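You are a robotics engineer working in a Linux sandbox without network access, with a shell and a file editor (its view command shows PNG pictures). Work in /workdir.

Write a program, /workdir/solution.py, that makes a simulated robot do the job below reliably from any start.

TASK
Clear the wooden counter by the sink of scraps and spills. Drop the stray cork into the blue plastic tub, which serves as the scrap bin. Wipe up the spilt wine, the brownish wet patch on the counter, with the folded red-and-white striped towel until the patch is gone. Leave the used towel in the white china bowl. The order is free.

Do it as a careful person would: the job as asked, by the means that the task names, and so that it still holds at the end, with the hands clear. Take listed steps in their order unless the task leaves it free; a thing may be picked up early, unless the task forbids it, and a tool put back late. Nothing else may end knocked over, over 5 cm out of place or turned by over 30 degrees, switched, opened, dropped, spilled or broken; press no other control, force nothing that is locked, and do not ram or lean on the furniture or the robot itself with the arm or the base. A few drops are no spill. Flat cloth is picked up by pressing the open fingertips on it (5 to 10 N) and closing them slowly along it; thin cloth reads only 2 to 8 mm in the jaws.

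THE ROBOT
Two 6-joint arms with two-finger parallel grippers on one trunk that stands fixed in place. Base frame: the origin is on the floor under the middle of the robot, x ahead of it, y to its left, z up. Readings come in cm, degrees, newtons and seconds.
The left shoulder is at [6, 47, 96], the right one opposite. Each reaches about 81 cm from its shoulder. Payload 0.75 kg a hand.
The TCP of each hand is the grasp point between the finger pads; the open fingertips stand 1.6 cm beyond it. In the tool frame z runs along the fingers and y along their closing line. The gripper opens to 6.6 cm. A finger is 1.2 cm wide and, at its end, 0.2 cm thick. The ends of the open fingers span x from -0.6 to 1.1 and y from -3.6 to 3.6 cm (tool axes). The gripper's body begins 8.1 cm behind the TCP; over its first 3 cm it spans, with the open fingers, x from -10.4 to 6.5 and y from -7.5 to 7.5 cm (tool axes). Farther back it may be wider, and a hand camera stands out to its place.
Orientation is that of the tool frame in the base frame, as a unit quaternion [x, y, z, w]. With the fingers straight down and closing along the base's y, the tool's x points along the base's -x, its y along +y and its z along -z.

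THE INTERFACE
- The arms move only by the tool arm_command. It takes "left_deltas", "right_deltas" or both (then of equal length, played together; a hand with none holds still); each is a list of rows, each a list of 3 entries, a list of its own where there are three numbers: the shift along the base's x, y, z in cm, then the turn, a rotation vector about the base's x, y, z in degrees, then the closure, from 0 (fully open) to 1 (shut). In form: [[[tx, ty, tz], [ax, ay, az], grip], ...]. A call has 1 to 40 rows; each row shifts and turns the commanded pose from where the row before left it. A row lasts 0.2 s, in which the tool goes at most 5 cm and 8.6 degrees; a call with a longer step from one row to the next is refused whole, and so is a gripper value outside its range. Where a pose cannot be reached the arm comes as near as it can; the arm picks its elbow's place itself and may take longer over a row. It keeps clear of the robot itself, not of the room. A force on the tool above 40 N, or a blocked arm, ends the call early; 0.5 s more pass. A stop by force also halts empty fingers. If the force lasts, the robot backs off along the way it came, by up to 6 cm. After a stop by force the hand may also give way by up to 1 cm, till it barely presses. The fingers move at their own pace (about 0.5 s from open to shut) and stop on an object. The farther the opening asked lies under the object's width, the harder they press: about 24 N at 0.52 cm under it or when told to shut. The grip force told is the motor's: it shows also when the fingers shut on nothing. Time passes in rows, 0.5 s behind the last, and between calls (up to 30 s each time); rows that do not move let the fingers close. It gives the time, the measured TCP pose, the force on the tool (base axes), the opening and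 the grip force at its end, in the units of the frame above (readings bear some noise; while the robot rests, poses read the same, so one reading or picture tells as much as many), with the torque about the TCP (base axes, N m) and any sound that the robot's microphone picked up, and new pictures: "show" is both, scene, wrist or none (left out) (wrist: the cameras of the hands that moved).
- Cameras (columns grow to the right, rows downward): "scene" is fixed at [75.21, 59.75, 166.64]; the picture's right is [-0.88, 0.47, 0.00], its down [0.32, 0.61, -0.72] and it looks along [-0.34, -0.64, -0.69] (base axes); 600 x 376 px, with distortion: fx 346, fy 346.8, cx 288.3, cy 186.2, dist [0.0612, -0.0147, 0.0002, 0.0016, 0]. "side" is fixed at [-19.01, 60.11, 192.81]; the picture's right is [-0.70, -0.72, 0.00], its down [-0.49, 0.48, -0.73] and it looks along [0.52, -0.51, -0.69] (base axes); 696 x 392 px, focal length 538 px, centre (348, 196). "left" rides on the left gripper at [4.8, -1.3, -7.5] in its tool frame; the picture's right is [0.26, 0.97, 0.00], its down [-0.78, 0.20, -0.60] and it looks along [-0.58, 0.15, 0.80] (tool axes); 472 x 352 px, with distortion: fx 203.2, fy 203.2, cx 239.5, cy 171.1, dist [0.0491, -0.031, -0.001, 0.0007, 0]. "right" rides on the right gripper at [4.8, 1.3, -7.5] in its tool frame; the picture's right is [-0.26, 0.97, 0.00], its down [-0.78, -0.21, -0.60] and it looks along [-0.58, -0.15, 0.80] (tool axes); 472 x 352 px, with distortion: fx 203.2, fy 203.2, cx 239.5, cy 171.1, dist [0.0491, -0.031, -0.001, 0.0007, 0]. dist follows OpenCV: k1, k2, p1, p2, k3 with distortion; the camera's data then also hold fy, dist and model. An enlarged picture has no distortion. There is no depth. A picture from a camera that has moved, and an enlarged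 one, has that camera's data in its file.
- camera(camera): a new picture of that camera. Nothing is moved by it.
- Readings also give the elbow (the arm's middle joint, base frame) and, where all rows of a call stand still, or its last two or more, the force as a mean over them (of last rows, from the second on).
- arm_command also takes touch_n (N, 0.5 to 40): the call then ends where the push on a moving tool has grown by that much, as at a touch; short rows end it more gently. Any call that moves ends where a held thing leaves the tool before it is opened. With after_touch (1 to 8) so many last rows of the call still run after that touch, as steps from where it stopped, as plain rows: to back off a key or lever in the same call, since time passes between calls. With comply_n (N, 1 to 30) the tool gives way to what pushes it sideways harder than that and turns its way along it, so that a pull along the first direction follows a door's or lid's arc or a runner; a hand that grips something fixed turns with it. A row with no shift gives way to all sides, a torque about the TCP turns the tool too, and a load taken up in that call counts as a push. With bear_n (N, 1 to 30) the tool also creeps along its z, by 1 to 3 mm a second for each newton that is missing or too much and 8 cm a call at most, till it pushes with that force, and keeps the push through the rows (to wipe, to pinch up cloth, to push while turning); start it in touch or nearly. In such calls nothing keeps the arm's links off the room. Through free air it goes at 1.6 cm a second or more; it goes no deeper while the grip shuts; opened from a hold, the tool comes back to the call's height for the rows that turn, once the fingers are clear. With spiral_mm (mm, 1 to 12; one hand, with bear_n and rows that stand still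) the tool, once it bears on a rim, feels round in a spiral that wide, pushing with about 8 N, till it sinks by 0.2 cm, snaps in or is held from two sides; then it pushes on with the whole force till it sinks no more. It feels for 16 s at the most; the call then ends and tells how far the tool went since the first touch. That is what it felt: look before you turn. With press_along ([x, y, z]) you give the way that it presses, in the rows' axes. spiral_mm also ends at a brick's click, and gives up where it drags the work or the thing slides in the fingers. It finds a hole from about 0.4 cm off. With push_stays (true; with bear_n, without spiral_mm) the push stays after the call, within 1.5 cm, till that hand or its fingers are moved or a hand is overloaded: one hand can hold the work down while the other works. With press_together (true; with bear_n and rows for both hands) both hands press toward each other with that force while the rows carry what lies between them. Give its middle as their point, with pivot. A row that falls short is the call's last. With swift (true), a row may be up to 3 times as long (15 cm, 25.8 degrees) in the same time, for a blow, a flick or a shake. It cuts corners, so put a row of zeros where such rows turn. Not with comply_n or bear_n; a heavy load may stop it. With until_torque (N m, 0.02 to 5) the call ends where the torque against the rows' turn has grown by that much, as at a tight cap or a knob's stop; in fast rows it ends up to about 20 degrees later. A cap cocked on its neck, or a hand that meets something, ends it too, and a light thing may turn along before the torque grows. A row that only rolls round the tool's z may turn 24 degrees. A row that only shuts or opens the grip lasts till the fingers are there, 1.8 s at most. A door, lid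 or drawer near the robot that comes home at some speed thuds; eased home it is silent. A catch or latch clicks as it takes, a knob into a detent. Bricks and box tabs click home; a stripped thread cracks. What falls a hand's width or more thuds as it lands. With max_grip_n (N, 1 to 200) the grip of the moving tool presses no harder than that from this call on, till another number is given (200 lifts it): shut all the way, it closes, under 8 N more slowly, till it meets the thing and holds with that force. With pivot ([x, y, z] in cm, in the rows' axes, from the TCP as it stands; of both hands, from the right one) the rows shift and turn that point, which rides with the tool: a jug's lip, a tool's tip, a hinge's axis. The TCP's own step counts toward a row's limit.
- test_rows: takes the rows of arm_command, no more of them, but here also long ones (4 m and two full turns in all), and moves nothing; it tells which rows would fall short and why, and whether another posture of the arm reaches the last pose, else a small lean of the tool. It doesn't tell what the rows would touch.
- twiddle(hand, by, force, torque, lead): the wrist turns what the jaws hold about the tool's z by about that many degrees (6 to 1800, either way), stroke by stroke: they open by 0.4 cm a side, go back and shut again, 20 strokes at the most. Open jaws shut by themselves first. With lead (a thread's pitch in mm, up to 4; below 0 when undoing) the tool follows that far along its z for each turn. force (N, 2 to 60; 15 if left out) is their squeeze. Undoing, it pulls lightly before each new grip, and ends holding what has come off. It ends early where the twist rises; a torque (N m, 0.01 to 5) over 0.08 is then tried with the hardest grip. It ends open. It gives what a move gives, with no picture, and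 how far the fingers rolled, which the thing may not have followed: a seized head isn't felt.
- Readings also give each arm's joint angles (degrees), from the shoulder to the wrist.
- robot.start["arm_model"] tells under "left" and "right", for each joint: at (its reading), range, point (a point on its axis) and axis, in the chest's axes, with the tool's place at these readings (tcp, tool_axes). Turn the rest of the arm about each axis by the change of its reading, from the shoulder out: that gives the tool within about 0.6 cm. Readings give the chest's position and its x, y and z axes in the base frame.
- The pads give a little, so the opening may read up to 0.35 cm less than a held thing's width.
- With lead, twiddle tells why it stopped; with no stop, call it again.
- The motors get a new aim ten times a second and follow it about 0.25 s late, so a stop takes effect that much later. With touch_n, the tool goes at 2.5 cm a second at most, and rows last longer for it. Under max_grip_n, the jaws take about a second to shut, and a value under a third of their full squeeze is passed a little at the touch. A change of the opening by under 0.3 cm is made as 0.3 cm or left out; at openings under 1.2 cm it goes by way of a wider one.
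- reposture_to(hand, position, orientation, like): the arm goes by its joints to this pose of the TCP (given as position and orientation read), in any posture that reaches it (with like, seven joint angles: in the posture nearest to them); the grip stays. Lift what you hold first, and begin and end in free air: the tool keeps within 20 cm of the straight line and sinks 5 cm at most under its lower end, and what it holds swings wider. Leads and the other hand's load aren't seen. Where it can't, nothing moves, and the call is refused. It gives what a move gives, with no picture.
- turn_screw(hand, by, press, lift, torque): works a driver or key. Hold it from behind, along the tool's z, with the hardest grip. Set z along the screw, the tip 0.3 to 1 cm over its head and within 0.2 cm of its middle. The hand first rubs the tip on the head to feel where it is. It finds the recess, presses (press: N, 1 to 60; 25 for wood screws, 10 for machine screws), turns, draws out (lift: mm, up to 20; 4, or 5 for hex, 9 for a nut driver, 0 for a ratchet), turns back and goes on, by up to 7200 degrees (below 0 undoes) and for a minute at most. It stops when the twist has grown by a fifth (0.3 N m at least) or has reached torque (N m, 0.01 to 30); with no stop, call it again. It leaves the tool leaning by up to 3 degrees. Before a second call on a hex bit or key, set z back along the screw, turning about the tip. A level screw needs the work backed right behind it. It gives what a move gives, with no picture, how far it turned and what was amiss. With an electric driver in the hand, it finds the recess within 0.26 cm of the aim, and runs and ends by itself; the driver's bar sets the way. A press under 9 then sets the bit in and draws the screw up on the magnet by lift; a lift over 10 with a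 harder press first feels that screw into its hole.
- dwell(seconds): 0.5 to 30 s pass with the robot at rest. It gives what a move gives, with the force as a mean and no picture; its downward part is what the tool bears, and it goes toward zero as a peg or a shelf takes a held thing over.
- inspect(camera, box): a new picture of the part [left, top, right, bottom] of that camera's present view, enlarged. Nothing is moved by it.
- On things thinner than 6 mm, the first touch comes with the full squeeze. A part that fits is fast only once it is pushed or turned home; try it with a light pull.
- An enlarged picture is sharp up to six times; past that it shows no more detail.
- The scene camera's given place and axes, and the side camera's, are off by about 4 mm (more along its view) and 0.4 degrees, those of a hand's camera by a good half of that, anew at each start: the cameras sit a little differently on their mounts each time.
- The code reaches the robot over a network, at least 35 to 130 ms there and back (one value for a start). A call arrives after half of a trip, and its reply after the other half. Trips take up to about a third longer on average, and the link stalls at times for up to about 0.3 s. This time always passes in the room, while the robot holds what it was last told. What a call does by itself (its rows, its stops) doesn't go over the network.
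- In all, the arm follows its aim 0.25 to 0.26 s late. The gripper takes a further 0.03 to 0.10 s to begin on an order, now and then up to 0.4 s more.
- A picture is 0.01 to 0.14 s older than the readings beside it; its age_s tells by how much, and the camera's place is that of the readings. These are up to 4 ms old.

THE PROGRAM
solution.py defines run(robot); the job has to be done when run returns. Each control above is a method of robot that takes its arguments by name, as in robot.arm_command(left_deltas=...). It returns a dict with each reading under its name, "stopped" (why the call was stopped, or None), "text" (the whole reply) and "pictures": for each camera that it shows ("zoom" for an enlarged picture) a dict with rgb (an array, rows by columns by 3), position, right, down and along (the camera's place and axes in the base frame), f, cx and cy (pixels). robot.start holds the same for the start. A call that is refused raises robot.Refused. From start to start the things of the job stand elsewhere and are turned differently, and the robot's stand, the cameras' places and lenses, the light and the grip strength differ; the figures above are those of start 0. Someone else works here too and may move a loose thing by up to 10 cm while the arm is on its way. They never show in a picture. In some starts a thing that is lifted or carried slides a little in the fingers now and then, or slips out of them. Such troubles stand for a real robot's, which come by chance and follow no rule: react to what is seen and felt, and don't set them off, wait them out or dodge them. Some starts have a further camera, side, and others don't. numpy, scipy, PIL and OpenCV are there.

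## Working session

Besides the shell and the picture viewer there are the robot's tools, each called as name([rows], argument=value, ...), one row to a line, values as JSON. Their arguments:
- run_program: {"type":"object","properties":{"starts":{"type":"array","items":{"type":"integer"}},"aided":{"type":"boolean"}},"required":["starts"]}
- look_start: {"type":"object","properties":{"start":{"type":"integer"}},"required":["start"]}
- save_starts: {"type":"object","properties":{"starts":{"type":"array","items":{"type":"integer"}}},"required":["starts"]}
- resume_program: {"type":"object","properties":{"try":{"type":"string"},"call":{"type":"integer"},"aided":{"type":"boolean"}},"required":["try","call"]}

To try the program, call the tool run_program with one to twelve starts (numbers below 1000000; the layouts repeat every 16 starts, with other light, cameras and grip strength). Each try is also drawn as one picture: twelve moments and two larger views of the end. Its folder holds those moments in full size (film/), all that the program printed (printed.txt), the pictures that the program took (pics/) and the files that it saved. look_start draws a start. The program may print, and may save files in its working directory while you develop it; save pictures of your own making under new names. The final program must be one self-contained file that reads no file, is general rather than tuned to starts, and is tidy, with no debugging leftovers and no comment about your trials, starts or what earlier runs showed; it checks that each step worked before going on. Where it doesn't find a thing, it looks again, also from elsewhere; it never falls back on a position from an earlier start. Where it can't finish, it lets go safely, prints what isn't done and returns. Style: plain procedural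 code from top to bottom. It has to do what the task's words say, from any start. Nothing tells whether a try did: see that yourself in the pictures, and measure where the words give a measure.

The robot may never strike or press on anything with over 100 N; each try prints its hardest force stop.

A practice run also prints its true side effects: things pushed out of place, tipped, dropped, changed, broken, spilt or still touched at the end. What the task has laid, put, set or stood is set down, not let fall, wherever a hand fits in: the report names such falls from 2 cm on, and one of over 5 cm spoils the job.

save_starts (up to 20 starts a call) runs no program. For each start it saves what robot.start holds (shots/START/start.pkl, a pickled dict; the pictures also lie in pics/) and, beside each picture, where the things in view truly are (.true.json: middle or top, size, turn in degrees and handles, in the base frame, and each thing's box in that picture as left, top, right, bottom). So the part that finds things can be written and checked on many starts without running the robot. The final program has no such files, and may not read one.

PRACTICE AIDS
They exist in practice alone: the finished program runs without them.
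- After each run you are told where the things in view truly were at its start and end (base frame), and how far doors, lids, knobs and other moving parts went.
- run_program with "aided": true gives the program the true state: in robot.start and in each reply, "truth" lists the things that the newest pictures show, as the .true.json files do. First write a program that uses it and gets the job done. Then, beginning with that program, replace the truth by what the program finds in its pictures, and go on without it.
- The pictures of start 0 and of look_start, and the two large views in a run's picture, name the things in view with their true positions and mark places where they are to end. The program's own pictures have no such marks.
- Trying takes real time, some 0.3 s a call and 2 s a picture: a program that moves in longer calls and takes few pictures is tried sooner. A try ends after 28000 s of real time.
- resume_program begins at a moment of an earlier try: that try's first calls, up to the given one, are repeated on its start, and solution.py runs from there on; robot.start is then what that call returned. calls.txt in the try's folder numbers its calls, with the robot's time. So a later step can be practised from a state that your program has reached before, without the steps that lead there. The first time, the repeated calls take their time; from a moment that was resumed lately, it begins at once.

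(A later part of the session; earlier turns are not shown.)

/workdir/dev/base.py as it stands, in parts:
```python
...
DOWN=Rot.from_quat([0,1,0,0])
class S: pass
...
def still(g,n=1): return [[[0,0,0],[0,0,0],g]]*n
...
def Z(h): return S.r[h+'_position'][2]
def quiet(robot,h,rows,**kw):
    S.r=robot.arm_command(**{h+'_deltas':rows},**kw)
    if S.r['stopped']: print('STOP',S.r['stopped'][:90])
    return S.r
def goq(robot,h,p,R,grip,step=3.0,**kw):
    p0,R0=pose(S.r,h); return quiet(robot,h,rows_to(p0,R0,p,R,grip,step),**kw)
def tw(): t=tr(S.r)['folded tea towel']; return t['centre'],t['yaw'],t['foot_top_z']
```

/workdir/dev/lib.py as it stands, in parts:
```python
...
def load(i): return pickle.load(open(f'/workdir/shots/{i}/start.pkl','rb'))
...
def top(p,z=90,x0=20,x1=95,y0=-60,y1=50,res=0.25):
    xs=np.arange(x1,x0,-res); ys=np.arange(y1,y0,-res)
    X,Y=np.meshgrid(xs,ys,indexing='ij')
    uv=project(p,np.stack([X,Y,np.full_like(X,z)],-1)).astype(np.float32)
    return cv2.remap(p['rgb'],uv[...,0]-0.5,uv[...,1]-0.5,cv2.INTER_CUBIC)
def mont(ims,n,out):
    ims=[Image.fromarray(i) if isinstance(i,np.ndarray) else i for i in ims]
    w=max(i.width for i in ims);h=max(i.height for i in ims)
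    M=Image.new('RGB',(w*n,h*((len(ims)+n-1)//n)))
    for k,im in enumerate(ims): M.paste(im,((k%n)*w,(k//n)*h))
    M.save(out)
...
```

```bash
cd /workdir; cat dev/e10.py; echo ------; cat dev/e11.py; echo -----; cat dev/pm.py; cat dev/summ.py; nproc; free -g
```

```text
def run(robot):
    S.r=robot.start
    h='right'
    # firm top pinch
    c,yaw,_=tw(); c=np.array(c)
    R=Rot.from_euler('z',0,degrees=True)*DOWN*Rot.from_euler('x',-3,degrees=True)
    goq(robot,h,c+[0,0,8],R,0); goq(robot,h,c+[0,0,3.6],R,0)
    cmd(robot,h,still(0,12),'bear',bear_n=20)
    cmd(robot,h,[[[0,0,0],[0,0,0],g] for g in np.linspace(0,0.5,8)[1:].tolist()],'pinch',bear_n=20,show='wrist'); print(tw())
    quiet(robot,h,[[[0,0,1.],[0,0,0],0.5]]*6); quiet(robot,h,still(1,2))
    c,yaw,_=tw(); c=np.array(c); R=Rot.from_euler('z',45,degrees=True)*DOWN
    goq(robot,h,c+[0,0,5],R,1); goq(robot,h,c+[0,0,3.3],R,1)
    quiet(robot,h,still(1,8),bear_n=5)
    for i in range(3):
        d=30.1-3.3+8.2-tw()[0][0]
        if abs(d)<0.3: break
        n=int(abs(d)/0.7)+1
        cmd(robot,h,[[[(d-0.6)/n,0,0],[0,0,0],1]]*n,'drag',bear_n=5); print(tw())
    quiet(robot,h,[[[0,0,1.],[0,0,0],1]]*8)
    c,yaw,_=tw(); c=np.array(c)
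    a=np.radians(55)
    z=np.array([np.sin(a),0,-np.cos(a)]); y=-np.array([np.cos(a),0,np.sin(a)]); x=np.cross(y,z); print(x)
    R=Rot.from_matrix(np.c_[x,y,z])
    C=np.array([29.7,c[1],91.0]); p=C-1.6*z
    goq(robot,h,p-5*z+[0,0,5],R,0); go(robot,h,p-4*z+0.6*y,R,0,show='wrist'); go(robot,h,p+0.6*y,R,0,step=1,show='wrist'); print(S.r[h+'_joint angles'])
    go(robot,h,p,R,0.3)
    cmd(robot,h,still(0.55,2),'close',show='wrist')
    cmd(robot,h,still(1,4),'close',show='wrist'); print(tw())
    zoom(robot,'scene',c,14)
    cmd(robot,h,[[[0,0,1.],[0,0,0],1]]*6,'lift',show='wrist'); print(tw())
    go(robot,h,[36,c[1],112],Rot.from_euler('z',90,degrees=True)*DOWN,1,step=1.5,show='wrist'); print(tw())
    zoom(robot,'scene',[36,c[1],104],16); zoom(robot,'side',[36,c[1],104],16)
------
def run(robot):
    S.r=robot.start
    h='right'
    st=robot.camera(camera='scene'); robot.start['pictures']=dict(st['pictures']); robot.start['pictures'].update(robot.camera(camera='side')['pictures'])
    b=np.array([40,-37,90.]); R=Rot.from_euler('z',90,degrees=True)*DOWN
    go(robot,h,[38,-14,118],R,1,step=2)
    go(robot,h,b+[3,0,27],R,1,step=2); print(tw())
    zoom(robot,'scene',b+[0,0,12],16)
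    go(robot,h,b+[3,0,20],R,1,step=1); print(tw())
    zoom(robot,'scene',b+[0,0,10],14)
    go(robot,h,b+[-1,0,15],R,1,step=1); print(tw())
    zoom(robot,'scene',b+[0,0,8],14)
    go(robot,h,b+[-4,0,10],R,1,step=1); print(tw())
    zoom(robot,'scene',b+[0,0,8],14)
    cmd(robot,h,still(0.3,4),'open'); print(tw())
    cmd(robot,h,[[[0,0,1.5],[0,0,0],0.3]]*10,'up'); print(tw())
    go(robot,h,[25,-25,116],R,1)
    zoom(robot,'scene',b+[0,0,6],12); zoom(robot,'side',b+[0,0,6],12)
    go(robot,h,b+[0,0,16],R,1); go(robot,h,b+[0,0,6],R,1,step=1);print(tw())
    go(robot,h,b+[0,0,20],R,1); go(robot,h,[25,-25,116],R,1); print(tw())
    zoom(robot,'scene',b+[0,0,6],12); zoom(robot,'side',b+[0,0,6],12)
-----
import sys,glob
from lib import *
# usage: pm.py run ncols width pattern...
run=sys.argv[1]; n=int(sys.argv[2]); w=int(sys.argv[3]); fs=[]
for pat in sys.argv[4:]: fs+=sorted(glob.glob(f'/workdir/runs/{run}/{pat}.png'))
ims=[]
for f in fs:
    im=Image.open(f).convert('RGB'); im=im.resize((w,int(im.height*w/im.width)),Image.LANCZOS); ImageDraw.Draw(im).text((3,3),'/'.join(f.split('/')[3:])[:-4].replace('pics/',''),fill=(255,255,0)); ims.append(im)
mont(ims,n,'/workdir/dev/m1.png')
import pickle,json,sys,numpy as np,os
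from PIL import Image
starts=[int(a) for a in sys.argv[1:]]
for i in starts:
    s=pickle.load(open(f'shots/{i}/start.pkl','rb'))
    t=json.load(open(f'shots/{i}/pics/000_scene.true.json'))
    print(i,list(s['pictures']),'L',s['left_position'],'R',s['right_position'],'scene',s['pictures']['scene']['position'],s['pictures']['scene']['along'],s['pictures']['scene']['f'], 'sh',s['arm_model']['left']['point'][1], s['chest position'])
    for th in t['things']:
        print('    ',th['name'],th['centre'],th['size'],th['yaw'],th['tilt'],th['foot_top_z'])
2
               total        used        free      shared  buff/cache   available
Mem:               3           0           3           0           0           3
Swap:              0           0           0
```

```bash
cd /workdir; cat > dev/t3.py <<'E'
import sys; sys.path.insert(0,'/workdir/dev')
from lib import *
ims=[]
for s in [4,12,23,26,29,31,1000,1003]:
    d=pickle.load(open(f'/workdir/runs/014_start{s}/data.pkl','rb'))
    for k in ['scene','scene_zone','survey','hover']:
        im=Image.fromarray(d[k]['rgb']); im=im.resize((480,int(im.height*480/im.width))); ImageDraw.Draw(im).text((3,3),f'{s} {k}',fill=(255,255,0)); ims.append(im)
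mont(ims[:16],4,'/workdir/dev/m1.png'); mont(ims[16:],4,'/workdir/dev/m2.png')
E
python dev/t3.py; cat shots/0/pics/000_scene.true.json | head -c 2500
```

```text
{"time_s": 0.0, "things": [{"name": "cork", "centre": [55.1, 32.9, 91.3], "size": [2.6, 2.6, 2.6], "yaw": -58.0, "tilt": 0, "foot_top_z": [90.0, 92.6], "box": [302, 323, 313, 339]}, {"name": "food tub", "centre": [74.5, 21.7, 94.0], "size": [10.8, 10.8, 8.0], "yaw": -111.0, "tilt": 0, "foot_top_z": [90.0, 98.0], "box": [174, 289, 228, 350]}, {"name": "folded tea towel", "centre": [40.7, 1.2, 90.8], "size": [15.8, 16.4, 1.7], "yaw": -33.0, "tilt": 0, "foot_top_z": [89.9, 91.7], "box": [267, 192, 322, 238]}, {"name": "china bowl", "centre": [43.7, -25.0, 94.3], "size": [19.4, 18.4, 8.5], "yaw": -90.0, "tilt": 0, "foot_top_z": [90.0, 98.5], "box": [219, 129, 279, 174]}, {"name": "bagged parcel", "centre": [65.1, -38.3, 98.0], "size": [25.5, 34.8, 16.0], "yaw": -90.0, "tilt": 0, "foot_top_z": [90.0, 106.0], "box": [114, 113, 216, 181]}]}
```

View /workdir/dev/m1.png

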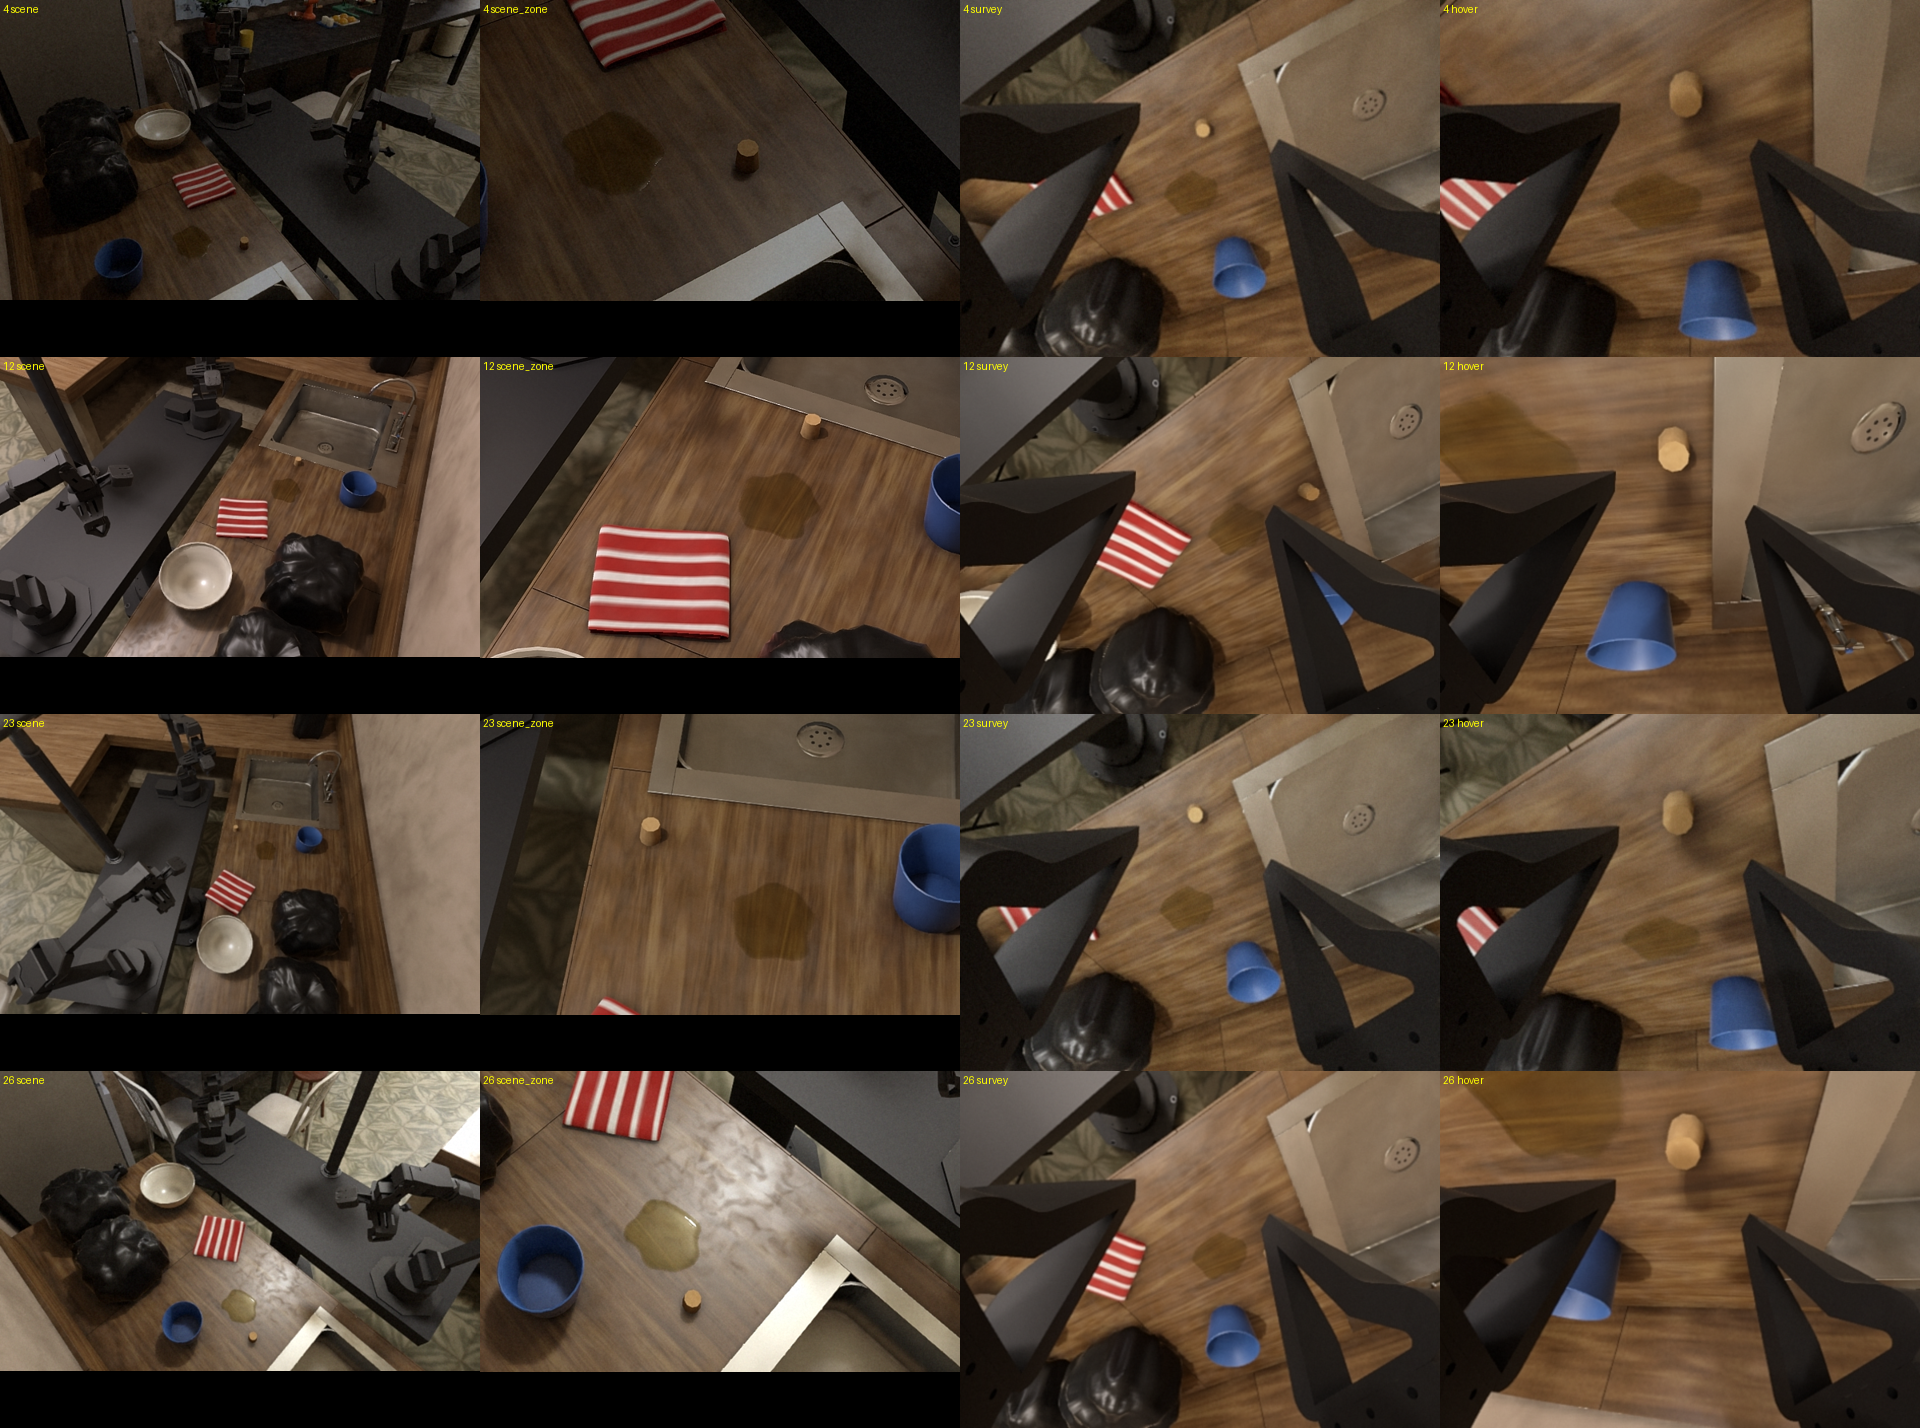

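View /workdir/dev/m2.png

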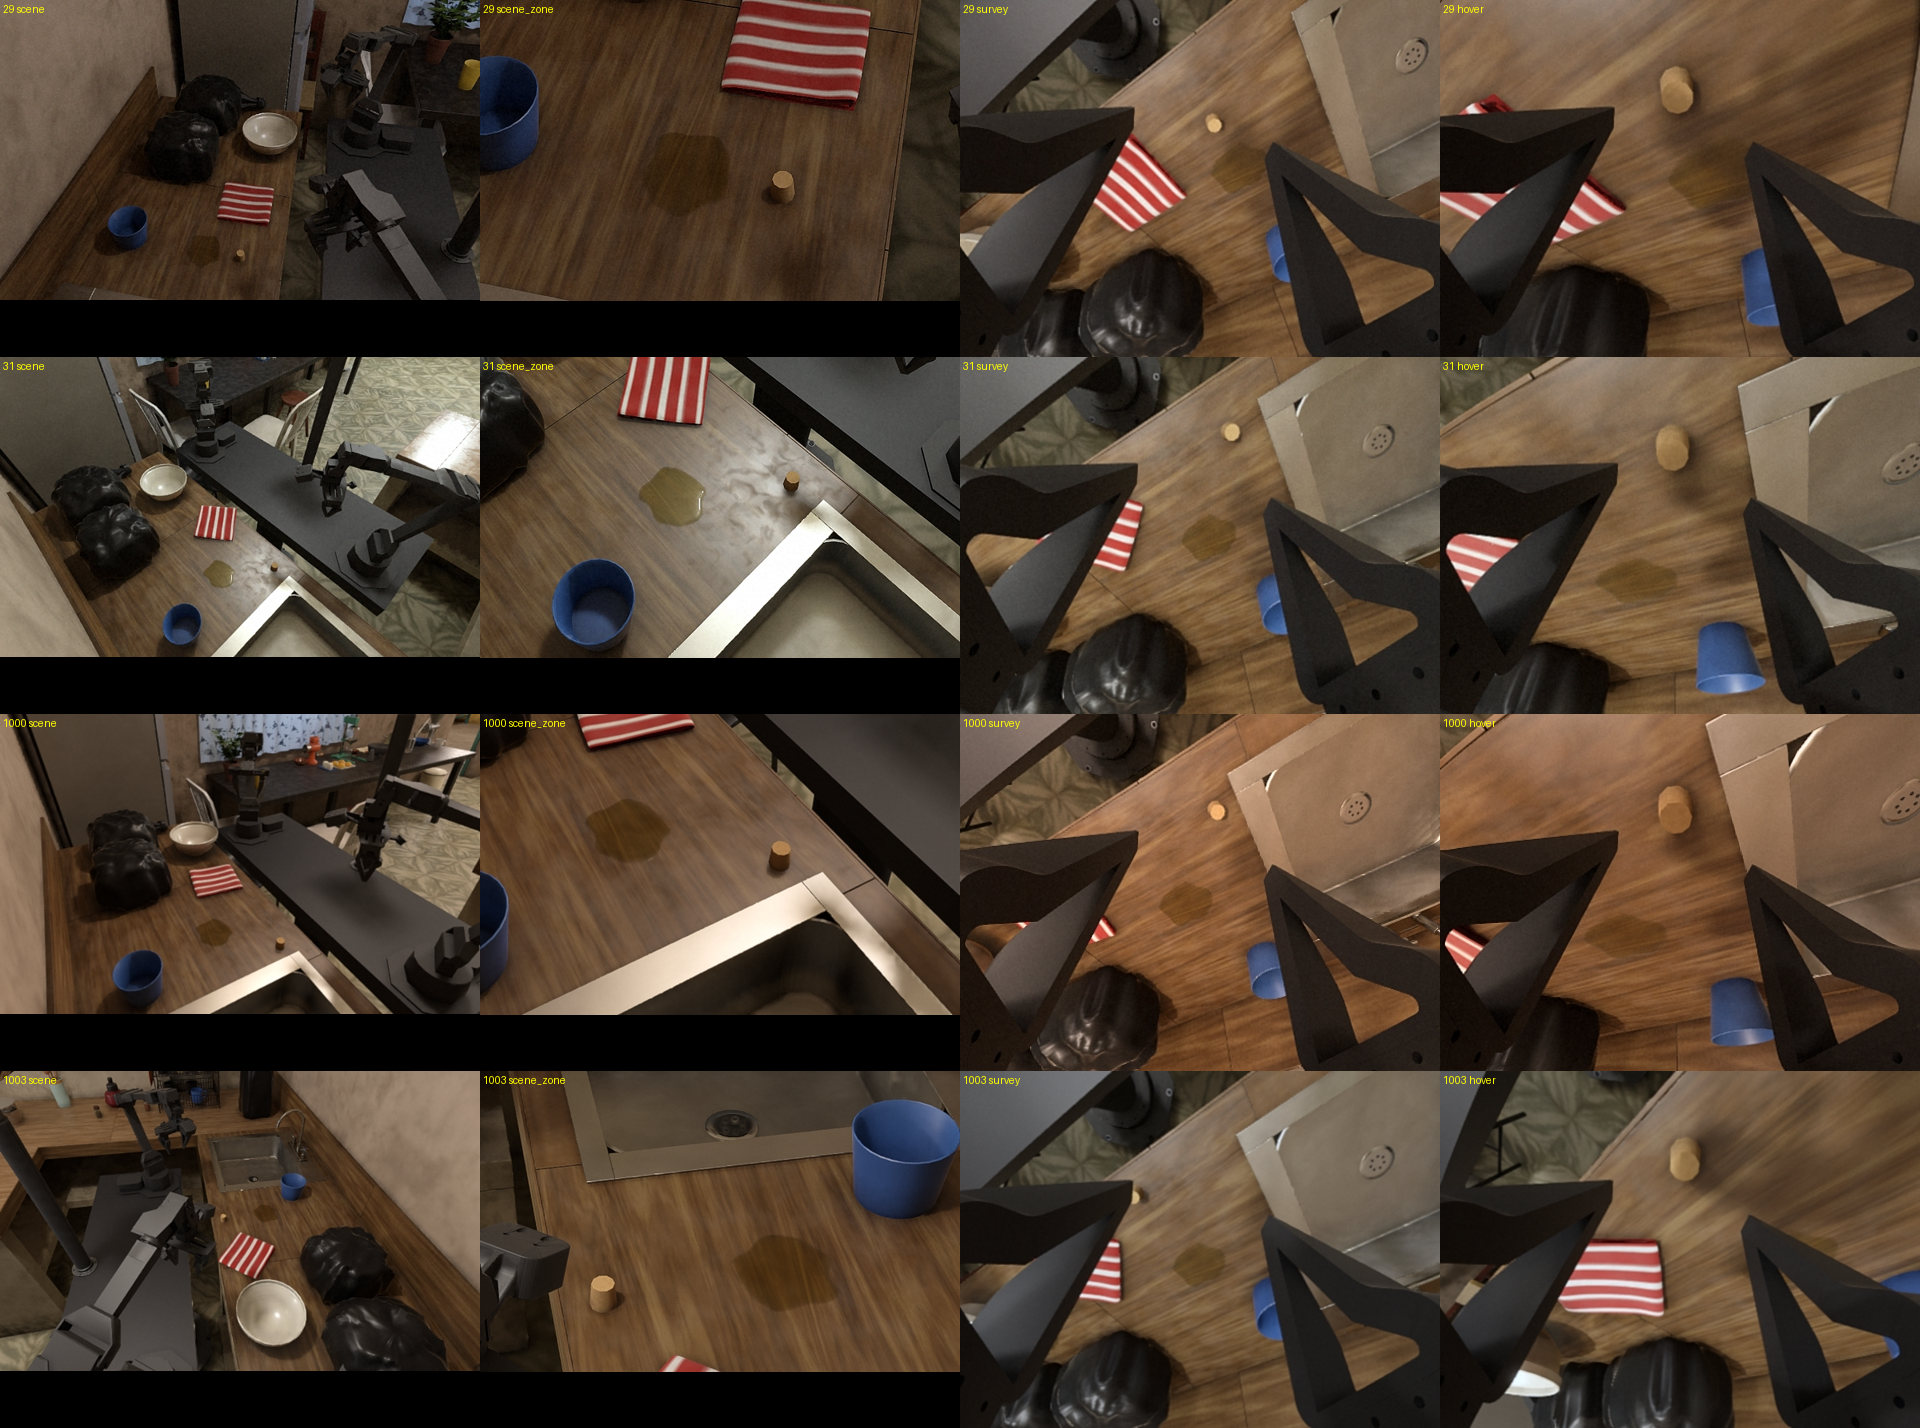

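```bash
cd /workdir; for i in 4 5 6 7 8; do echo "## e$i"; cat dev/e$i.py | cut -c1-220; done; grep -l max_grip dev/*.py
```

```text
## e4
def tq(h):
    R=Rot.from_quat(S.r[h+'_orientation']).as_matrix(); return np.round(R.T@np.array(S.r[h+'_torque']),2)
def run(robot):
    S.r=robot.start
    h='right'
    T=tr(S.r); t=T['folded tea towel']; c=np.array(t['centre']); c[2]=90.8
    zoom(robot,'scene',c,11); zoom(robot,'side',c,11)
    # corner towards -x,-y
    u=np.array([-1,-1,0])/2**.5
    q=c+u*(11.3-2.2)
    R=Rot.from_euler('z',45,degrees=True)*DOWN
    go(robot,h,q+[0,0,10],R,0,show='wrist')
    go(robot,h,q+[0,0,3.5],R,0,show='wrist')
    cmd(robot,h,still(0,14),'bear',bear_n=3,show='wrist')
    cmd(robot,h,[[[0,0,0],[0,0,0],g] for g in np.linspace(0.05,1,16).tolist()]+still(1,3),'pinch',show='wrist')
    zoom(robot,'scene',c,13)
    cmd(robot,h,[[[0,0,1.],[0,0,0],1]]*6,'lift',show='wrist')
    r=zoom(robot,'scene',c+[0,0,3],16); print(tr(r)['folded tea towel'])
    cmd(robot,h,[[[0,0,1.],[0,0,0],1]]*14,'lift',show='wrist')
    r=zoom(robot,'scene',c+[0,0,10],18); print(tr(r)['folded tea towel'])
    r=zoom(robot,'side',c+[0,0,10],18)
## e5
def run(robot):
    S.r=robot.start
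    h='right'
    T=tr(S.r); t=T['folded tea towel']; c=np.array(t['centre']); c[2]=90.8
    u=np.array([-1,-1,0])/2**.5
    q=c+u*(11.3-1.2)
    R=Rot.from_euler('z',45,degrees=True)*DOWN
    go(robot,h,q+[0,0,10],R,0)
    go(robot,h,q+[0,0,3.5],R,0)
    cmd(robot,h,still(0,14),'bear',bear_n=3,show='wrist')
    cmd(robot,h,[[[0,0,0],[0,0,0],g] for g in np.linspace(0.05,0.6,10).tolist()],'pinch',show='wrist')
    cmd(robot,h,[[[0,0,0],[0,0,0],g] for g in np.linspace(0.65,1,6).tolist()]+still(1,3),'pinch',show='wrist')
    cmd(robot,h,[[[0,0,1.],[0,0,0],1]]*7,'lift',show='wrist')
    r=zoom(robot,'scene',c+[0,0,3],16); print(tr(r)['folded tea towel'])
    cmd(robot,h,still(0,4),'open')
    c=np.array(tr(S.r)['folded tea towel']['centre'])
    R=DOWN
    go(robot,h,c+[4,0,8],R,0)
    go(robot,h,c+[4,0,3.5],R,0)
    cmd(robot,h,still(0,10),'bear',bear_n=5)
    n=int((c[0]-30.5)/0.7)
    cmd(robot,h,[[[-0.7,0,0],[0,0,0],0]]*n,'drag',bear_n=5,show='wrist')
    r=zoom(robot,'side',[30,c[1],90],14); print(tr(r)['folded tea towel'])
    r=zoom(robot,'scene',[30,c[1],90],14)
## e6
def run(robot):
    S.r=robot.start
    h='right'
    T=tr(S.r); t=T['folded tea towel']; c=np.array(t['centre']); c[2]=90.8
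    R=Rot.from_euler('z',90,degrees=True)*DOWN
    go(robot,h,c+[0,0,8],R,0)
    go(robot,h,c+[0,0,3.5],R,1)
    cmd(robot,h,still(1,10),'bear',bear_n=5)
    n=int((c[0]-30.5)/0.5)
    cmd(robot,h,[[[-0.5,0,0],[0,0,0],1]]*n,'drag',bear_n=5)
    print(tr(S.r)['folded tea towel'])
    cmd(robot,h,[[[0,0,1],[0,0,0],1]]*8,'up')
    go(robot,h,[30,-47,112],DOWN,0)
    r=zoom(robot,'side',[30,c[1],90],11); print(tr(r)['folded tea towel'])
    r=zoom(robot,'scene',[30,c[1],90],11)
    p=np.array([22,c[1]+18,98]); R=orient('left',p,55)
    go(robot,'left',p+[0,0,10],R,0)
    go(robot,'left',p,R,0,show='both')
## e7
def Z(h): return S.r[h+'_position'][2]
def quiet(robot,h,rows,**kw):
    S.r=robot.arm_command(**{h+'_deltas':rows},**kw); return S.r
def goq(robot,h,p,R,grip,step=3.0,**kw):
    p0,R0=pose(S.r,h); return quiet(robot,h,rows_to(p0,R0,p,R,grip,step),**kw)
def lean_of(h,R): return (R.inv()*pose(S.r,h)[1]).as_rotvec(degrees=True)[0]
def run(robot):
    S.r=robot.start
    h='right'
    for dyaw in (0,90):
      lean=None
      for off,F,n in [(0,7,10),(1.3,7,10),(2.6,12,4)]:
        t=tr(S.r)['folded tea towel']; c=np.array(t['centre']); c[2]=90.8
        yaw=t['yaw']+dyaw; yaw=(yaw-40+90)%180-90+40
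        R=Rot.from_euler('z',yaw,degrees=True)*DOWN
        c=c+off*R.as_matrix()[:,1]
        print('=====',dyaw,off,F)
        if lean is None:
            m=[]
            for a in (-8,8):
                Ra=R*Rot.from_euler('x',a,degrees=True)
                goq(robot,h,c+[0,0,7],Ra,0); goq(robot,h,c+[0,0,3.6],Ra,0)
                quiet(robot,h,still(0,10),bear_n=F); m.append((lean_of(h,R),Z(h)))
            k=3.45*np.pi/180
            lean=(m[0][0]+m[1][0])/2+(m[0][1]-m[1][1])/(2*k)
            print(np.round(m,2).tolist(),'lean',lean,'zmin',m[0][1]-k*(lean-m[0][0]))
        Ra=R*Rot.from_euler('x',lean,degrees=True)
        goq(robot,h,c+[0,0,7],Ra,0); goq(robot,h,c+[0,0,3.6],Ra,0)
        quiet(robot,h,still(0,10),bear_n=F); print('lean now',round(lean_of(h,R),2),Z(h))
        cmd(robot,h,[[[0,0,0],[0,0,0],g] for g in np.linspace(0,0.5,n+1)[1:].tolist()],'pinch',bear_n=F,show='wrist')
        cmd(robot,h,[[[0,0,0],[0,0,0],g] for g in np.linspace(0.5,1,6)[1:].tolist()],'pinch',bear_n=F)
        quiet(robot,h,[[[0,0,1.],[0,0,0],1]]*9)
        t2=tr(S.r)['folded tea towel']; print(S.r[h+'_width'],np.round(np.array(t2['centre'])-t['centre'],1),t2['foot_top_z'])
        if S.r[h+'_width']>0.1:
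            zoom(robot,'scene',c+[0,0,5],16)
            goq(robot,h,c+[0,0,4],R,1,step=1.5)
            quiet(robot,h,still(0,4)); quiet(robot,h,[[[0,0,1.],[0,0,0],0]]*8)
## e8
def drag(robot,h,xy,F=5):
    p0,R0=pose(S.r,h); p=np.array([xy[0],xy[1],p0[2]])
    R=orient(h,p,max(15,need_tilt(h,p,55)))
    cmd(robot,h,rows_to(p0,R0,p,R,1,1.0),'drag',bear_n=F,press_along=[0,0,-1]); print(tw())
def run(robot):
    S.r=robot.start
    h='left'
    c=np.array(tw()[0]); R=orient(h,c,need_tilt(h,c+[0,0,3],55))
    zoom(robot,'scene',[52,20,90],12)
    goq(robot,h,c+[0,0,8],R,1); goq(robot,h,c+[0,0,3.6],R,1)
    cmd(robot,h,still(1,10),'bear',bear_n=5,press_along=[0,0,-1])
    drag(robot,h,[45,18]); drag(robot,h,[40,0])
    zoom(robot,'scene',[52,20,90],12)
    drag(robot,h,[52,18]); drag(robot,h,[40,0])
    zoom(robot,'scene',[52,20,90],12)
    drag(robot,h,[52,18]); drag(robot,h,[40,-5])
    quiet(robot,h,[[[0,0,1.5],[0,0,0],1]]*8)
    goq(robot,h,[30,40,115],DOWN,0)
    zoom(robot,'scene',[52,20,90],12)
    h='right'
    c,yaw,_=tw(); c=np.array(c)
    # edge normal closest to the tangential direction
    best=min(range(4),key=lambda k:np.cos(np.radians(yaw+90*k-135)))
    a=np.radians(yaw+90*best); n=np.array([np.cos(a),np.sin(a),0]); print('normal',n)
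    lean=20
    ydir=-n
    xdir=np.cross(ydir,[0,0,-1]); 
    R=Rot.from_matrix(np.c_[xdir,ydir,[0,0,-1]])
    R=Rot.from_rotvec(np.cross([0,0,-1],-n)*np.radians(lean))*R
    M=R.as_matrix()
    tip=np.array([c[0],c[1],90])+n*(8.1+1.0)
    p=tip+3.4*M[:,1]-1.6*M[:,2]
    goq(robot,h,p+[0,0,12],R,0); go(robot,h,p+[0,0,3],R,0); go(robot,h,p+[0,0,1],R,0)
    cmd(robot,h,still(0,10),'bear',bear_n=6,press_along=[0,0,-1],show='wrist')
    cmd(robot,h,[[[0,0,0],[0,0,0],g] for g in np.linspace(0,0.4,6)[1:].tolist()],'pinch',bear_n=6,press_along=[0,0,-1],show='wrist')
    cmd(robot,h,[[[0,0,0],[0,0,0],g] for g in np.linspace(0.4,1,7)[1:].tolist()],'pinch',bear_n=6,press_along=[0,0,-1],show='wrist')
    zoom(robot,'scene',c,13)
    cmd(robot,h,[[[0,0,1.],[0,0,0],1]]*18,'lift',show='wrist'); print(tw())
    zoom(robot,'scene',c+[0,0,8],18)
```

```bash
cd /workdir; cat > dev/e13.py <<'E'
def run(robot):
    S.r=robot.start; h='right'
    t0=tw()[0]; key=int(abs(t0[0]*10+t0[1]*10))%2
    V=[('diag slow',45,0,0,7,7,0),('edgepar',0,6.3,0,7,None,0),('edgepar90',90,6.3,0,7,None,0),('tilt35',0,0,35,8,None,0),
       ('diagcorner',45,6.5,0,8,None,0),('edgepar tilt',0,6.8,35,8,None,0),('half',0,0,0,9,None,0.3),('hard',90,0,0,28,None,0)]
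    for name,dy,off,tilt,F,mg,g0 in V:
        c,yaw,_=tw(); c=np.array(c); c[2]=90.8
        yaw=(yaw+dy-45+90)%180-90+45
        R=Rot.from_euler('z',yaw,degrees=True)*Rot.from_euler('y',-tilt,degrees=True)*DOWN
        p=c-off*np.array([np.cos(np.radians(yaw)),np.sin(np.radians(yaw)),0])
        goq(robot,h,p+[0,0,8],R,g0); goq(robot,h,p+[0,0,3.4],R,g0)
        kw=dict(bear_n=F,press_along=[0,0,-1])
        quiet(robot,h,still(g0,10),**kw); z0=Z(h)
        if mg: quiet(robot,h,still(1,15),max_grip_n=mg,**kw)
        else: quiet(robot,h,[[[0,0,0],[0,0,0],g] for g in np.linspace(g0,1,13)[1:].tolist()]+still(1,2),**kw)
        w=S.r[h+'_width']; z1=tw()[2]
        quiet(robot,h,[[[0,0,1.],[0,0,0],1]]*8,max_grip_n=200)
        print(name,z0,w,z1,S.r[h+'_width'],tw()[2])
        if S.r[h+'_width']>0.1:
            robot.camera(camera='scene')
            goq(robot,h,p+[0,0,3],R,1,step=1.5); quiet(robot,h,still(0,4)); quiet(robot,h,[[[0,0,1.],[0,0,0],0]]*8)
E
cat dev/base.py dev/e13.py > solution.py; python dev/summ.py 1 2 3 6 7 8 9 10 11 13 14 15 | grep -E "towel|^[0-9]" | cut -c1-110
```

```text
1 ['scene', 'right', 'left', 'side'] L [26.02, 13.02, 117.19] R [30.02, -47.02, 115.82] scene [ 41.04 -66.84 1
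     folded tea towel [38.6, -4.9, 90.8] [15.8, 16.4, 1.7] -36.0 0 [89.9, 91.7]
2 ['scene', 'right', 'left', 'side'] L [28.02, 21.77, 117.34] R [30.06, -47.0, 115.83] scene [ 22.44 -58.44 18
     folded tea towel [37.1, 0.9, 90.8] [15.8, 16.4, 1.7] -90.0 0 [89.9, 91.7]
3 ['scene', 'right', 'left', 'side'] L [27.04, 10.57, 117.11] R [26.58, -11.74, 117.18] scene [ 62.48  52.55 1
     folded tea towel [43.1, -8.5, 90.8] [15.8, 16.4, 1.7] 93.0 0 [89.9, 91.7]
6 ['scene', 'right', 'left', 'side'] L [26.19, 12.61, 117.19] R [30.08, -46.97, 115.85] scene [ 65.42 -59.81 1
     folded tea towel [44.5, -7.2, 90.8] [15.8, 16.4, 1.7] 123.0 0 [89.9, 91.7]
7 ['scene', 'right', 'left', 'side'] L [26.18, 12.56, 117.21] R [26.65, -11.52, 117.17] scene [ 42.81  41.89 1
     folded tea towel [38.5, -13.1, 90.8] [15.8, 16.4, 1.7] 65.0 0 [89.9, 91.7]
8 ['scene', 'right', 'left', 'side'] L [26.18, 12.45, 117.2] R [30.05, -47.02, 115.84] scene [ 57.6   56.09 17
     folded tea towel [41.0, -12.2, 90.8] [15.8, 16.4, 1.7] 79.0 0 [89.9, 91.7]
9 ['scene', 'right', 'left', 'side'] L [27.38, 9.73, 117.11] R [26.24, -12.46, 117.19] scene [ 67.19  79.25 19
     folded tea towel [40.2, -14.4, 90.8] [15.8, 16.4, 1.7] 90.0 0 [89.9, 91.7]
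10 ['scene', 'right', 'left', 'side'] L [27.1, 10.47, 117.16] R [26.57, -11.62, 117.13] scene [ 42.69  52.7  1
     folded tea towel [39.7, -6.3, 90.8] [15.8, 16.4, 1.7] -57.0 0 [89.9, 91.7]
11 ['scene', 'right', 'left', 'side'] L [30.02, 47.06, 116.85] R [27.17, -10.23, 117.2] scene [ 58.17  65.6  1
     folded tea towel [39.5, -10.6, 90.8] [15.8, 16.4, 1.7] 139.0 0 [89.9, 91.7]
13 ['scene', 'right', 'left', 'side'] L [26.29, 12.31, 117.16] R [30.02, -46.99, 115.85] scene [ 75.44  61.97 
     folded tea towel [43.1, 0.7, 90.8] [15.8, 16.4, 1.7] -89.0 0 [89.9, 91.7]
14 ['scene', 'right', 'left', 'side'] L [27.35, 9.75, 117.22] R [27.02, -10.58, 117.17] scene [ 59.15  38.79 1
     folded tea towel [39.4, -14.9, 90.8] [15.8, 16.4, 1.7] -91.0 0 [89.9, 91.7]
15 ['scene', 'right', 'left', 'side'] L [29.27, 20.05, 117.24] R [30.07, -47.05, 115.84] scene [ 56.    56.7  
     folded tea towel [38.2, -2.5, 90.8] [15.8, 16.4, 1.7] 130.0 0 [89.9, 91.7]
```

run_program(starts=[7,9,14], aided=true)

```text
start 7: the program ran to its end; ended at 102 s after 40 calls; force stops 1, the hardest at 44 N; side effects: clean towel was laid on the spill, not wiped over it; picture: runs/015_start7/film.png
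truly, at the start (base frame, cm): cork middle [36.1, 20.1, 91.3], turned -48.0 degrees; food tub middle [69.8, 15.5, 94.0], turned 75.0 degrees; folded tea towel middle [38.5, -13.1, 90.8], turned 65.0 degrees; china bowl middle [40.0, -35.8, 94.3], turned -90.0 degrees
truly, at the end (base frame, cm): cork middle [36.1, 20.1, 91.3], turned -48.0 degrees; food tub middle [69.8, 15.5, 94.0], turned 75.0 degrees; folded tea towel middle [32.8, -7.9, 88.9], turned 41.0 degrees; china bowl middle [40.0, -35.8, 94.3], turned -90.0 degrees; bagged parcel middle [68.3, -23.2, 98.0], turned -90.0 degrees
diag slow 93.29 0.0 [89.9, 91.7] 0.0 [89.9, 91.7]
edgepar 93.32 0.0 [89.9, 91.7] 0.0 [89.9, 91.7]
edgepar90 93.17 0.0 [89.9, 91.7] 0.0 [89.9, 91.7]
tilt35 93.69 0.0 [89.9, 91.7] 0.0 [89.9, 91.7]
diagcorner 93.3 0.0 [85.2, 93.0] 0.0 [85.0, 93.0]
edgepar tilt 93.9 0.0 [84.6, 93.1] 0.0 [84.8, 93.0]
half 93.27 0.0 [84.6, 93.1] 0.0 [84.7, 93.1]
STOP stopped in row 4 (right hand): the force on the tool passed its limit at 44 N (the reading
hard 93.22 4.91 [84.7, 93.1] 0.0 [84.7, 93.1]

start 9: the program ran to its end; ended at 108 s after 40 calls; force stops 1, the hardest at 40 N; side effects: clean towel was laid on the spill, not wiped over it; picture: runs/015_start9/film.png
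truly, at the start (base frame, cm): cork middle [51.3, 18.2, 91.3], turned 65.0 degrees; food tub middle [66.2, 20.3, 94.0], turned -26.0 degrees; folded tea towel middle [40.2, -14.4, 90.8], turned 90.0 degrees; china bowl middle [40.0, -38.5, 94.3], turned -90.0 degrees
truly, at the end (base frame, cm): cork middle [51.3, 18.2, 91.3], turned 65.0 degrees; food tub middle [66.2, 20.3, 94.0], turned -26.0 degrees; folded tea towel middle [47.9, -7.5, 90.8], turned 109.0 degrees; china bowl middle [40.0, -38.5, 94.3], turned -90.0 degrees; bagged parcel middle [68.3, -25.9, 98.0], turned -90.0 degrees
diag slow 93.34 0.0 [89.9, 91.7] 0.0 [89.9, 91.7]
edgepar 93.32 0.0 [89.9, 91.7] 0.0 [89.9, 91.7]
edgepar90 93.38 0.0 [89.9, 91.7] 0.0 [89.9, 91.7]
tilt35 93.39 0.0 [89.9, 91.7] 0.0 [89.9, 91.7]
diagcorner 93.38 0.0 [89.8, 92.0] 0.0 [89.9, 91.7]
edgepar tilt 93.5 0.0 [89.9, 91.9] 0.0 [89.9, 91.7]
half 93.29 0.0 [89.9, 91.7] 0.0 [89.9, 91.7]
STOP stopped in row 13 (right hand): the force on the tool passed its limit at 40 N (the readin
hard 93.34 0.0 [89.9, 91.7] 0.0 [89.9, 91.7]

start 14: the program ran to its end; ended at 114 s after 40 calls; force stops 1, the hardest at 41 N; side effects: clean towel was laid on the spill, not wiped over it; picture: runs/015_start14/film.png
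truly, at the start (base frame, cm): cork middle [44.7, 14.8, 91.3], turned -129.0 degrees; food tub middle [68.8, 15.7, 94.0], turned -22.0 degrees; folded tea towel middle [39.4, -14.9, 90.8], turned -91.0 degrees; china bowl middle [40.0, -36.1, 94.3], turned -90.0 degrees
truly, at the end (base frame, cm): cork middle [44.7, 14.8, 91.3], turned -129.0 degrees; food tub middle [68.8, 15.7, 94.0], turned -22.0 degrees; folded tea towel middle [45.9, -9.7, 90.8], turned -91.0 degrees; china bowl middle [40.0, -36.1, 94.3], turned -90.0 degrees; bagged parcel middle [68.3, -23.5, 98.0], turned -90.0 degrees; bagged parcel middle [61.4, -49.5, 98.0], turned -90.0 degrees
diag slow 93.29 0.0 [89.9, 91.7] 0.0 [89.9, 91.7]
edgepar 93.36 0.0 [89.9, 91.7] 0.0 [89.9, 91.7]
edgepar90 93.3 0.0 [89.9, 91.7] 0.0 [89.9, 91.7]
tilt35 93.28 0.0 [89.9, 91.7] 0.0 [89.9, 91.7]
diagcorner 93.25 0.0 [89.9, 91.7] 0.0 [89.9, 91.7]
edgepar tilt 95.57 0.0 [89.9, 91.7] 0.0 [89.9, 91.7]
half 93.24 0.0 [89.9, 91.7] 0.0 [89.9, 91.7]
STOP stopped in row 9 (right hand): the force on the tool passed its limit at 41 N (the reading
hard 93.37 1.71 [89.9, 91.7] 0.0 [89.9, 91.7]
```

```bash
cd /workdir; python -c "
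import sys; sys.path.insert(0,'dev')
from lib import *
s=load(0)
for h in ('left','right'):
    m=s['arm_model'][h]
    for k,v in m.items(): print(h,k,np.round(v,2).tolist())
print([k for k in s])
print({k:(v if k!='rgb' else v.shape) for k,v in s['pictures']['left'].items()})
"; grep -h "tip" runs/014_start*/printed.txt | head -30; cat runs/014_start4/calls.txt | cut -c1-200 | head -8
```

```text
left at [49.81, 10.39, 0.0, 54.37, -0.04, 115.86, 49.71]
left range [[-175.0, 175.0], [-104.0, 70.0], [0.0, 0.0], [2.0, 178.0], [-175.0, 175.0], [-105.0, 126.0], [-175.0, 175.0]]
left point [[6.0, 47.0, -4.8], [6.0, 47.0, 0.0], [6.0, 47.0, 0.0], [13.27, 38.39, 28.43], [24.94, 24.57, 36.96], [30.78, 17.66, 41.23], [30.71, 17.75, 30.75]]
left axis [[0.0, 0.0, -1.0], [0.76, 0.65, 0.0], [0.0, 0.0, 0.0], [0.76, 0.65, 0.0], [-0.58, 0.69, -0.43], [0.76, 0.65, 0.0], [0.01, -0.01, 1.0]]
top tip [32.58  5.3  90.49] [-2.4, 1.9, 8.8]
face tip [30.8   4.84 90.14] [-4.5, -8.2, 1.3]
face tip [30.72  5.08 86.47] [-2.8, -16.6, 3.9]
top tip [32.35  5.49 89.95] [0.2, 4.7, 5.4]
face tip [30.9   4.61 90.29] [-3.7, -20.7, 2.8]
face tip [30.65  4.74 89.72] [-0.8, -7.1, 0.3]
top tip [ 32.47 -10.75  89.92] [-0.6, 2.4, 6.8]
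face tip [ 29.63 -10.86  89.66] [-2.8, -7.0, 4.9]
face tip [ 29.81 -10.84  85.82] [-3.4, -9.2, 4.8]
top tip [32.37  5.2  91.02] [-2.8, 1.9, 9.0]
face tip [28.59  4.85 90.11] [-6.7, -14.2, 3.2]
face tip [28.55  4.93 85.78] [-5.9, -13.1, 5.7]
top tip [32.37  5.51 91.41] [-3.0, 3.2, 8.8]
face tip [29.08  4.82 90.16] [-5.8, -18.4, 4.0]
face tip [29.05  4.96 86.08] [-6.1, -15.2, 5.0]
top tip [ 32.24 -11.88  89.86] [-0.6, 1.7, 6.3]
face tip [ 29.26 -12.46  89.72] [-3.1, -8.7, 3.8]
face tip [ 29.63 -12.53  85.96] [-3.4, -9.9, 5.8]
top tip [ 32.59 -15.39  90.12] [-2.3, 0.0, 6.7]
face tip [ 29.01 -15.77  89.36] [-2.9, -7.5, 4.0]
face tip [ 29.16 -15.61  86.  ] [-11.2, -10.9, 7.5]
top tip [32.35  5.52 90.78] [-3.4, 3.1, 10.1]
face tip [28.94  4.92 89.96] [-5.6, -13.0, 1.2]
face tip [28.87  5.01 86.41] [-6.2, -21.5, 5.2]
1 2.4 s arm_command
2 2.5 s inspect
3 2.6 s inspect
4 4.4 s arm_command
5 5.4 s arm_command
6 6.8 s arm_command
7 7.8 s arm_command
8 9.7 s arm_commandTraceback (most recent call last):
  File "<string>", line 7, in <module>
    for k,v in m.items(): print(h,k,np.round(v,2).tolist())
                                    ~~~~~~~~^^^^^
    return _wrapfunc(a, 'round', decimals=decimals, out=out)
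    return _wrapit(obj, method, *args, **kwds)
    result = getattr(arr, method)(*args, **kwds)
numpy._core._exceptions._UFuncOutputCastingError: Cannot cast ufunc 'multiply' output from dtype('float64') to dtype('bool') with casting rule 'same_kind'
```

```bash
cd /workdir; cat > dev/t4.py <<'E'
import sys; sys.path.insert(0,'/workdir/dev')
from lib import *
ims=[]
def g(a,lo,hi): return np.dstack([np.clip((a-lo)/(hi-lo)*255,0,255).astype(np.uint8)]*3)
for s in [4,12,23,26,29,31,1000,1003]:
    d=pickle.load(open(f'/workdir/runs/014_start{s}/data.pkl','rb'))
    p=dict(d['scene_zone']); p['rgb']=cv2.GaussianBlur(p['rgb'].astype(np.float32),(0,0),1.2)
    t=top(p,90,24,66,-2,40,0.2); t=cv2.GaussianBlur(t,(0,0),1.0)
    R,G,B=t[...,0],t[...,1],t[...,2]
    hue=(G-B)/np.maximum(R-B,5); hm=np.median(hue)
    gb=np.log((G+3)/(B+3)); 
    rb=R-B
    sat=(R-B)/(R+B+10)
    print(s,np.median(t.reshape(-1,3),0).round(),hm.round(2))
    ims+= [np.clip(t*130/np.median(R),0,255).astype(np.uint8),g(hue-hm,-.2,.3),g(gb-np.median(gb),-.4,.6),g(rb/np.median(rb),0,2.5)]
mont(ims,8,'/workdir/dev/m1.png')
E
python dev/t4.py
```

```text
4 [49. 36. 23.] 0.46
12 [107.  74.  50.] 0.44
23 [99. 75. 50.] 0.5
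26 [136. 116.  96.] 0.5
29 [71. 48. 31.] 0.46
31 [128. 110.  92.] 0.57
1000 [103.  75.  52.] 0.45
1003 [94. 69. 45.] 0.49
```

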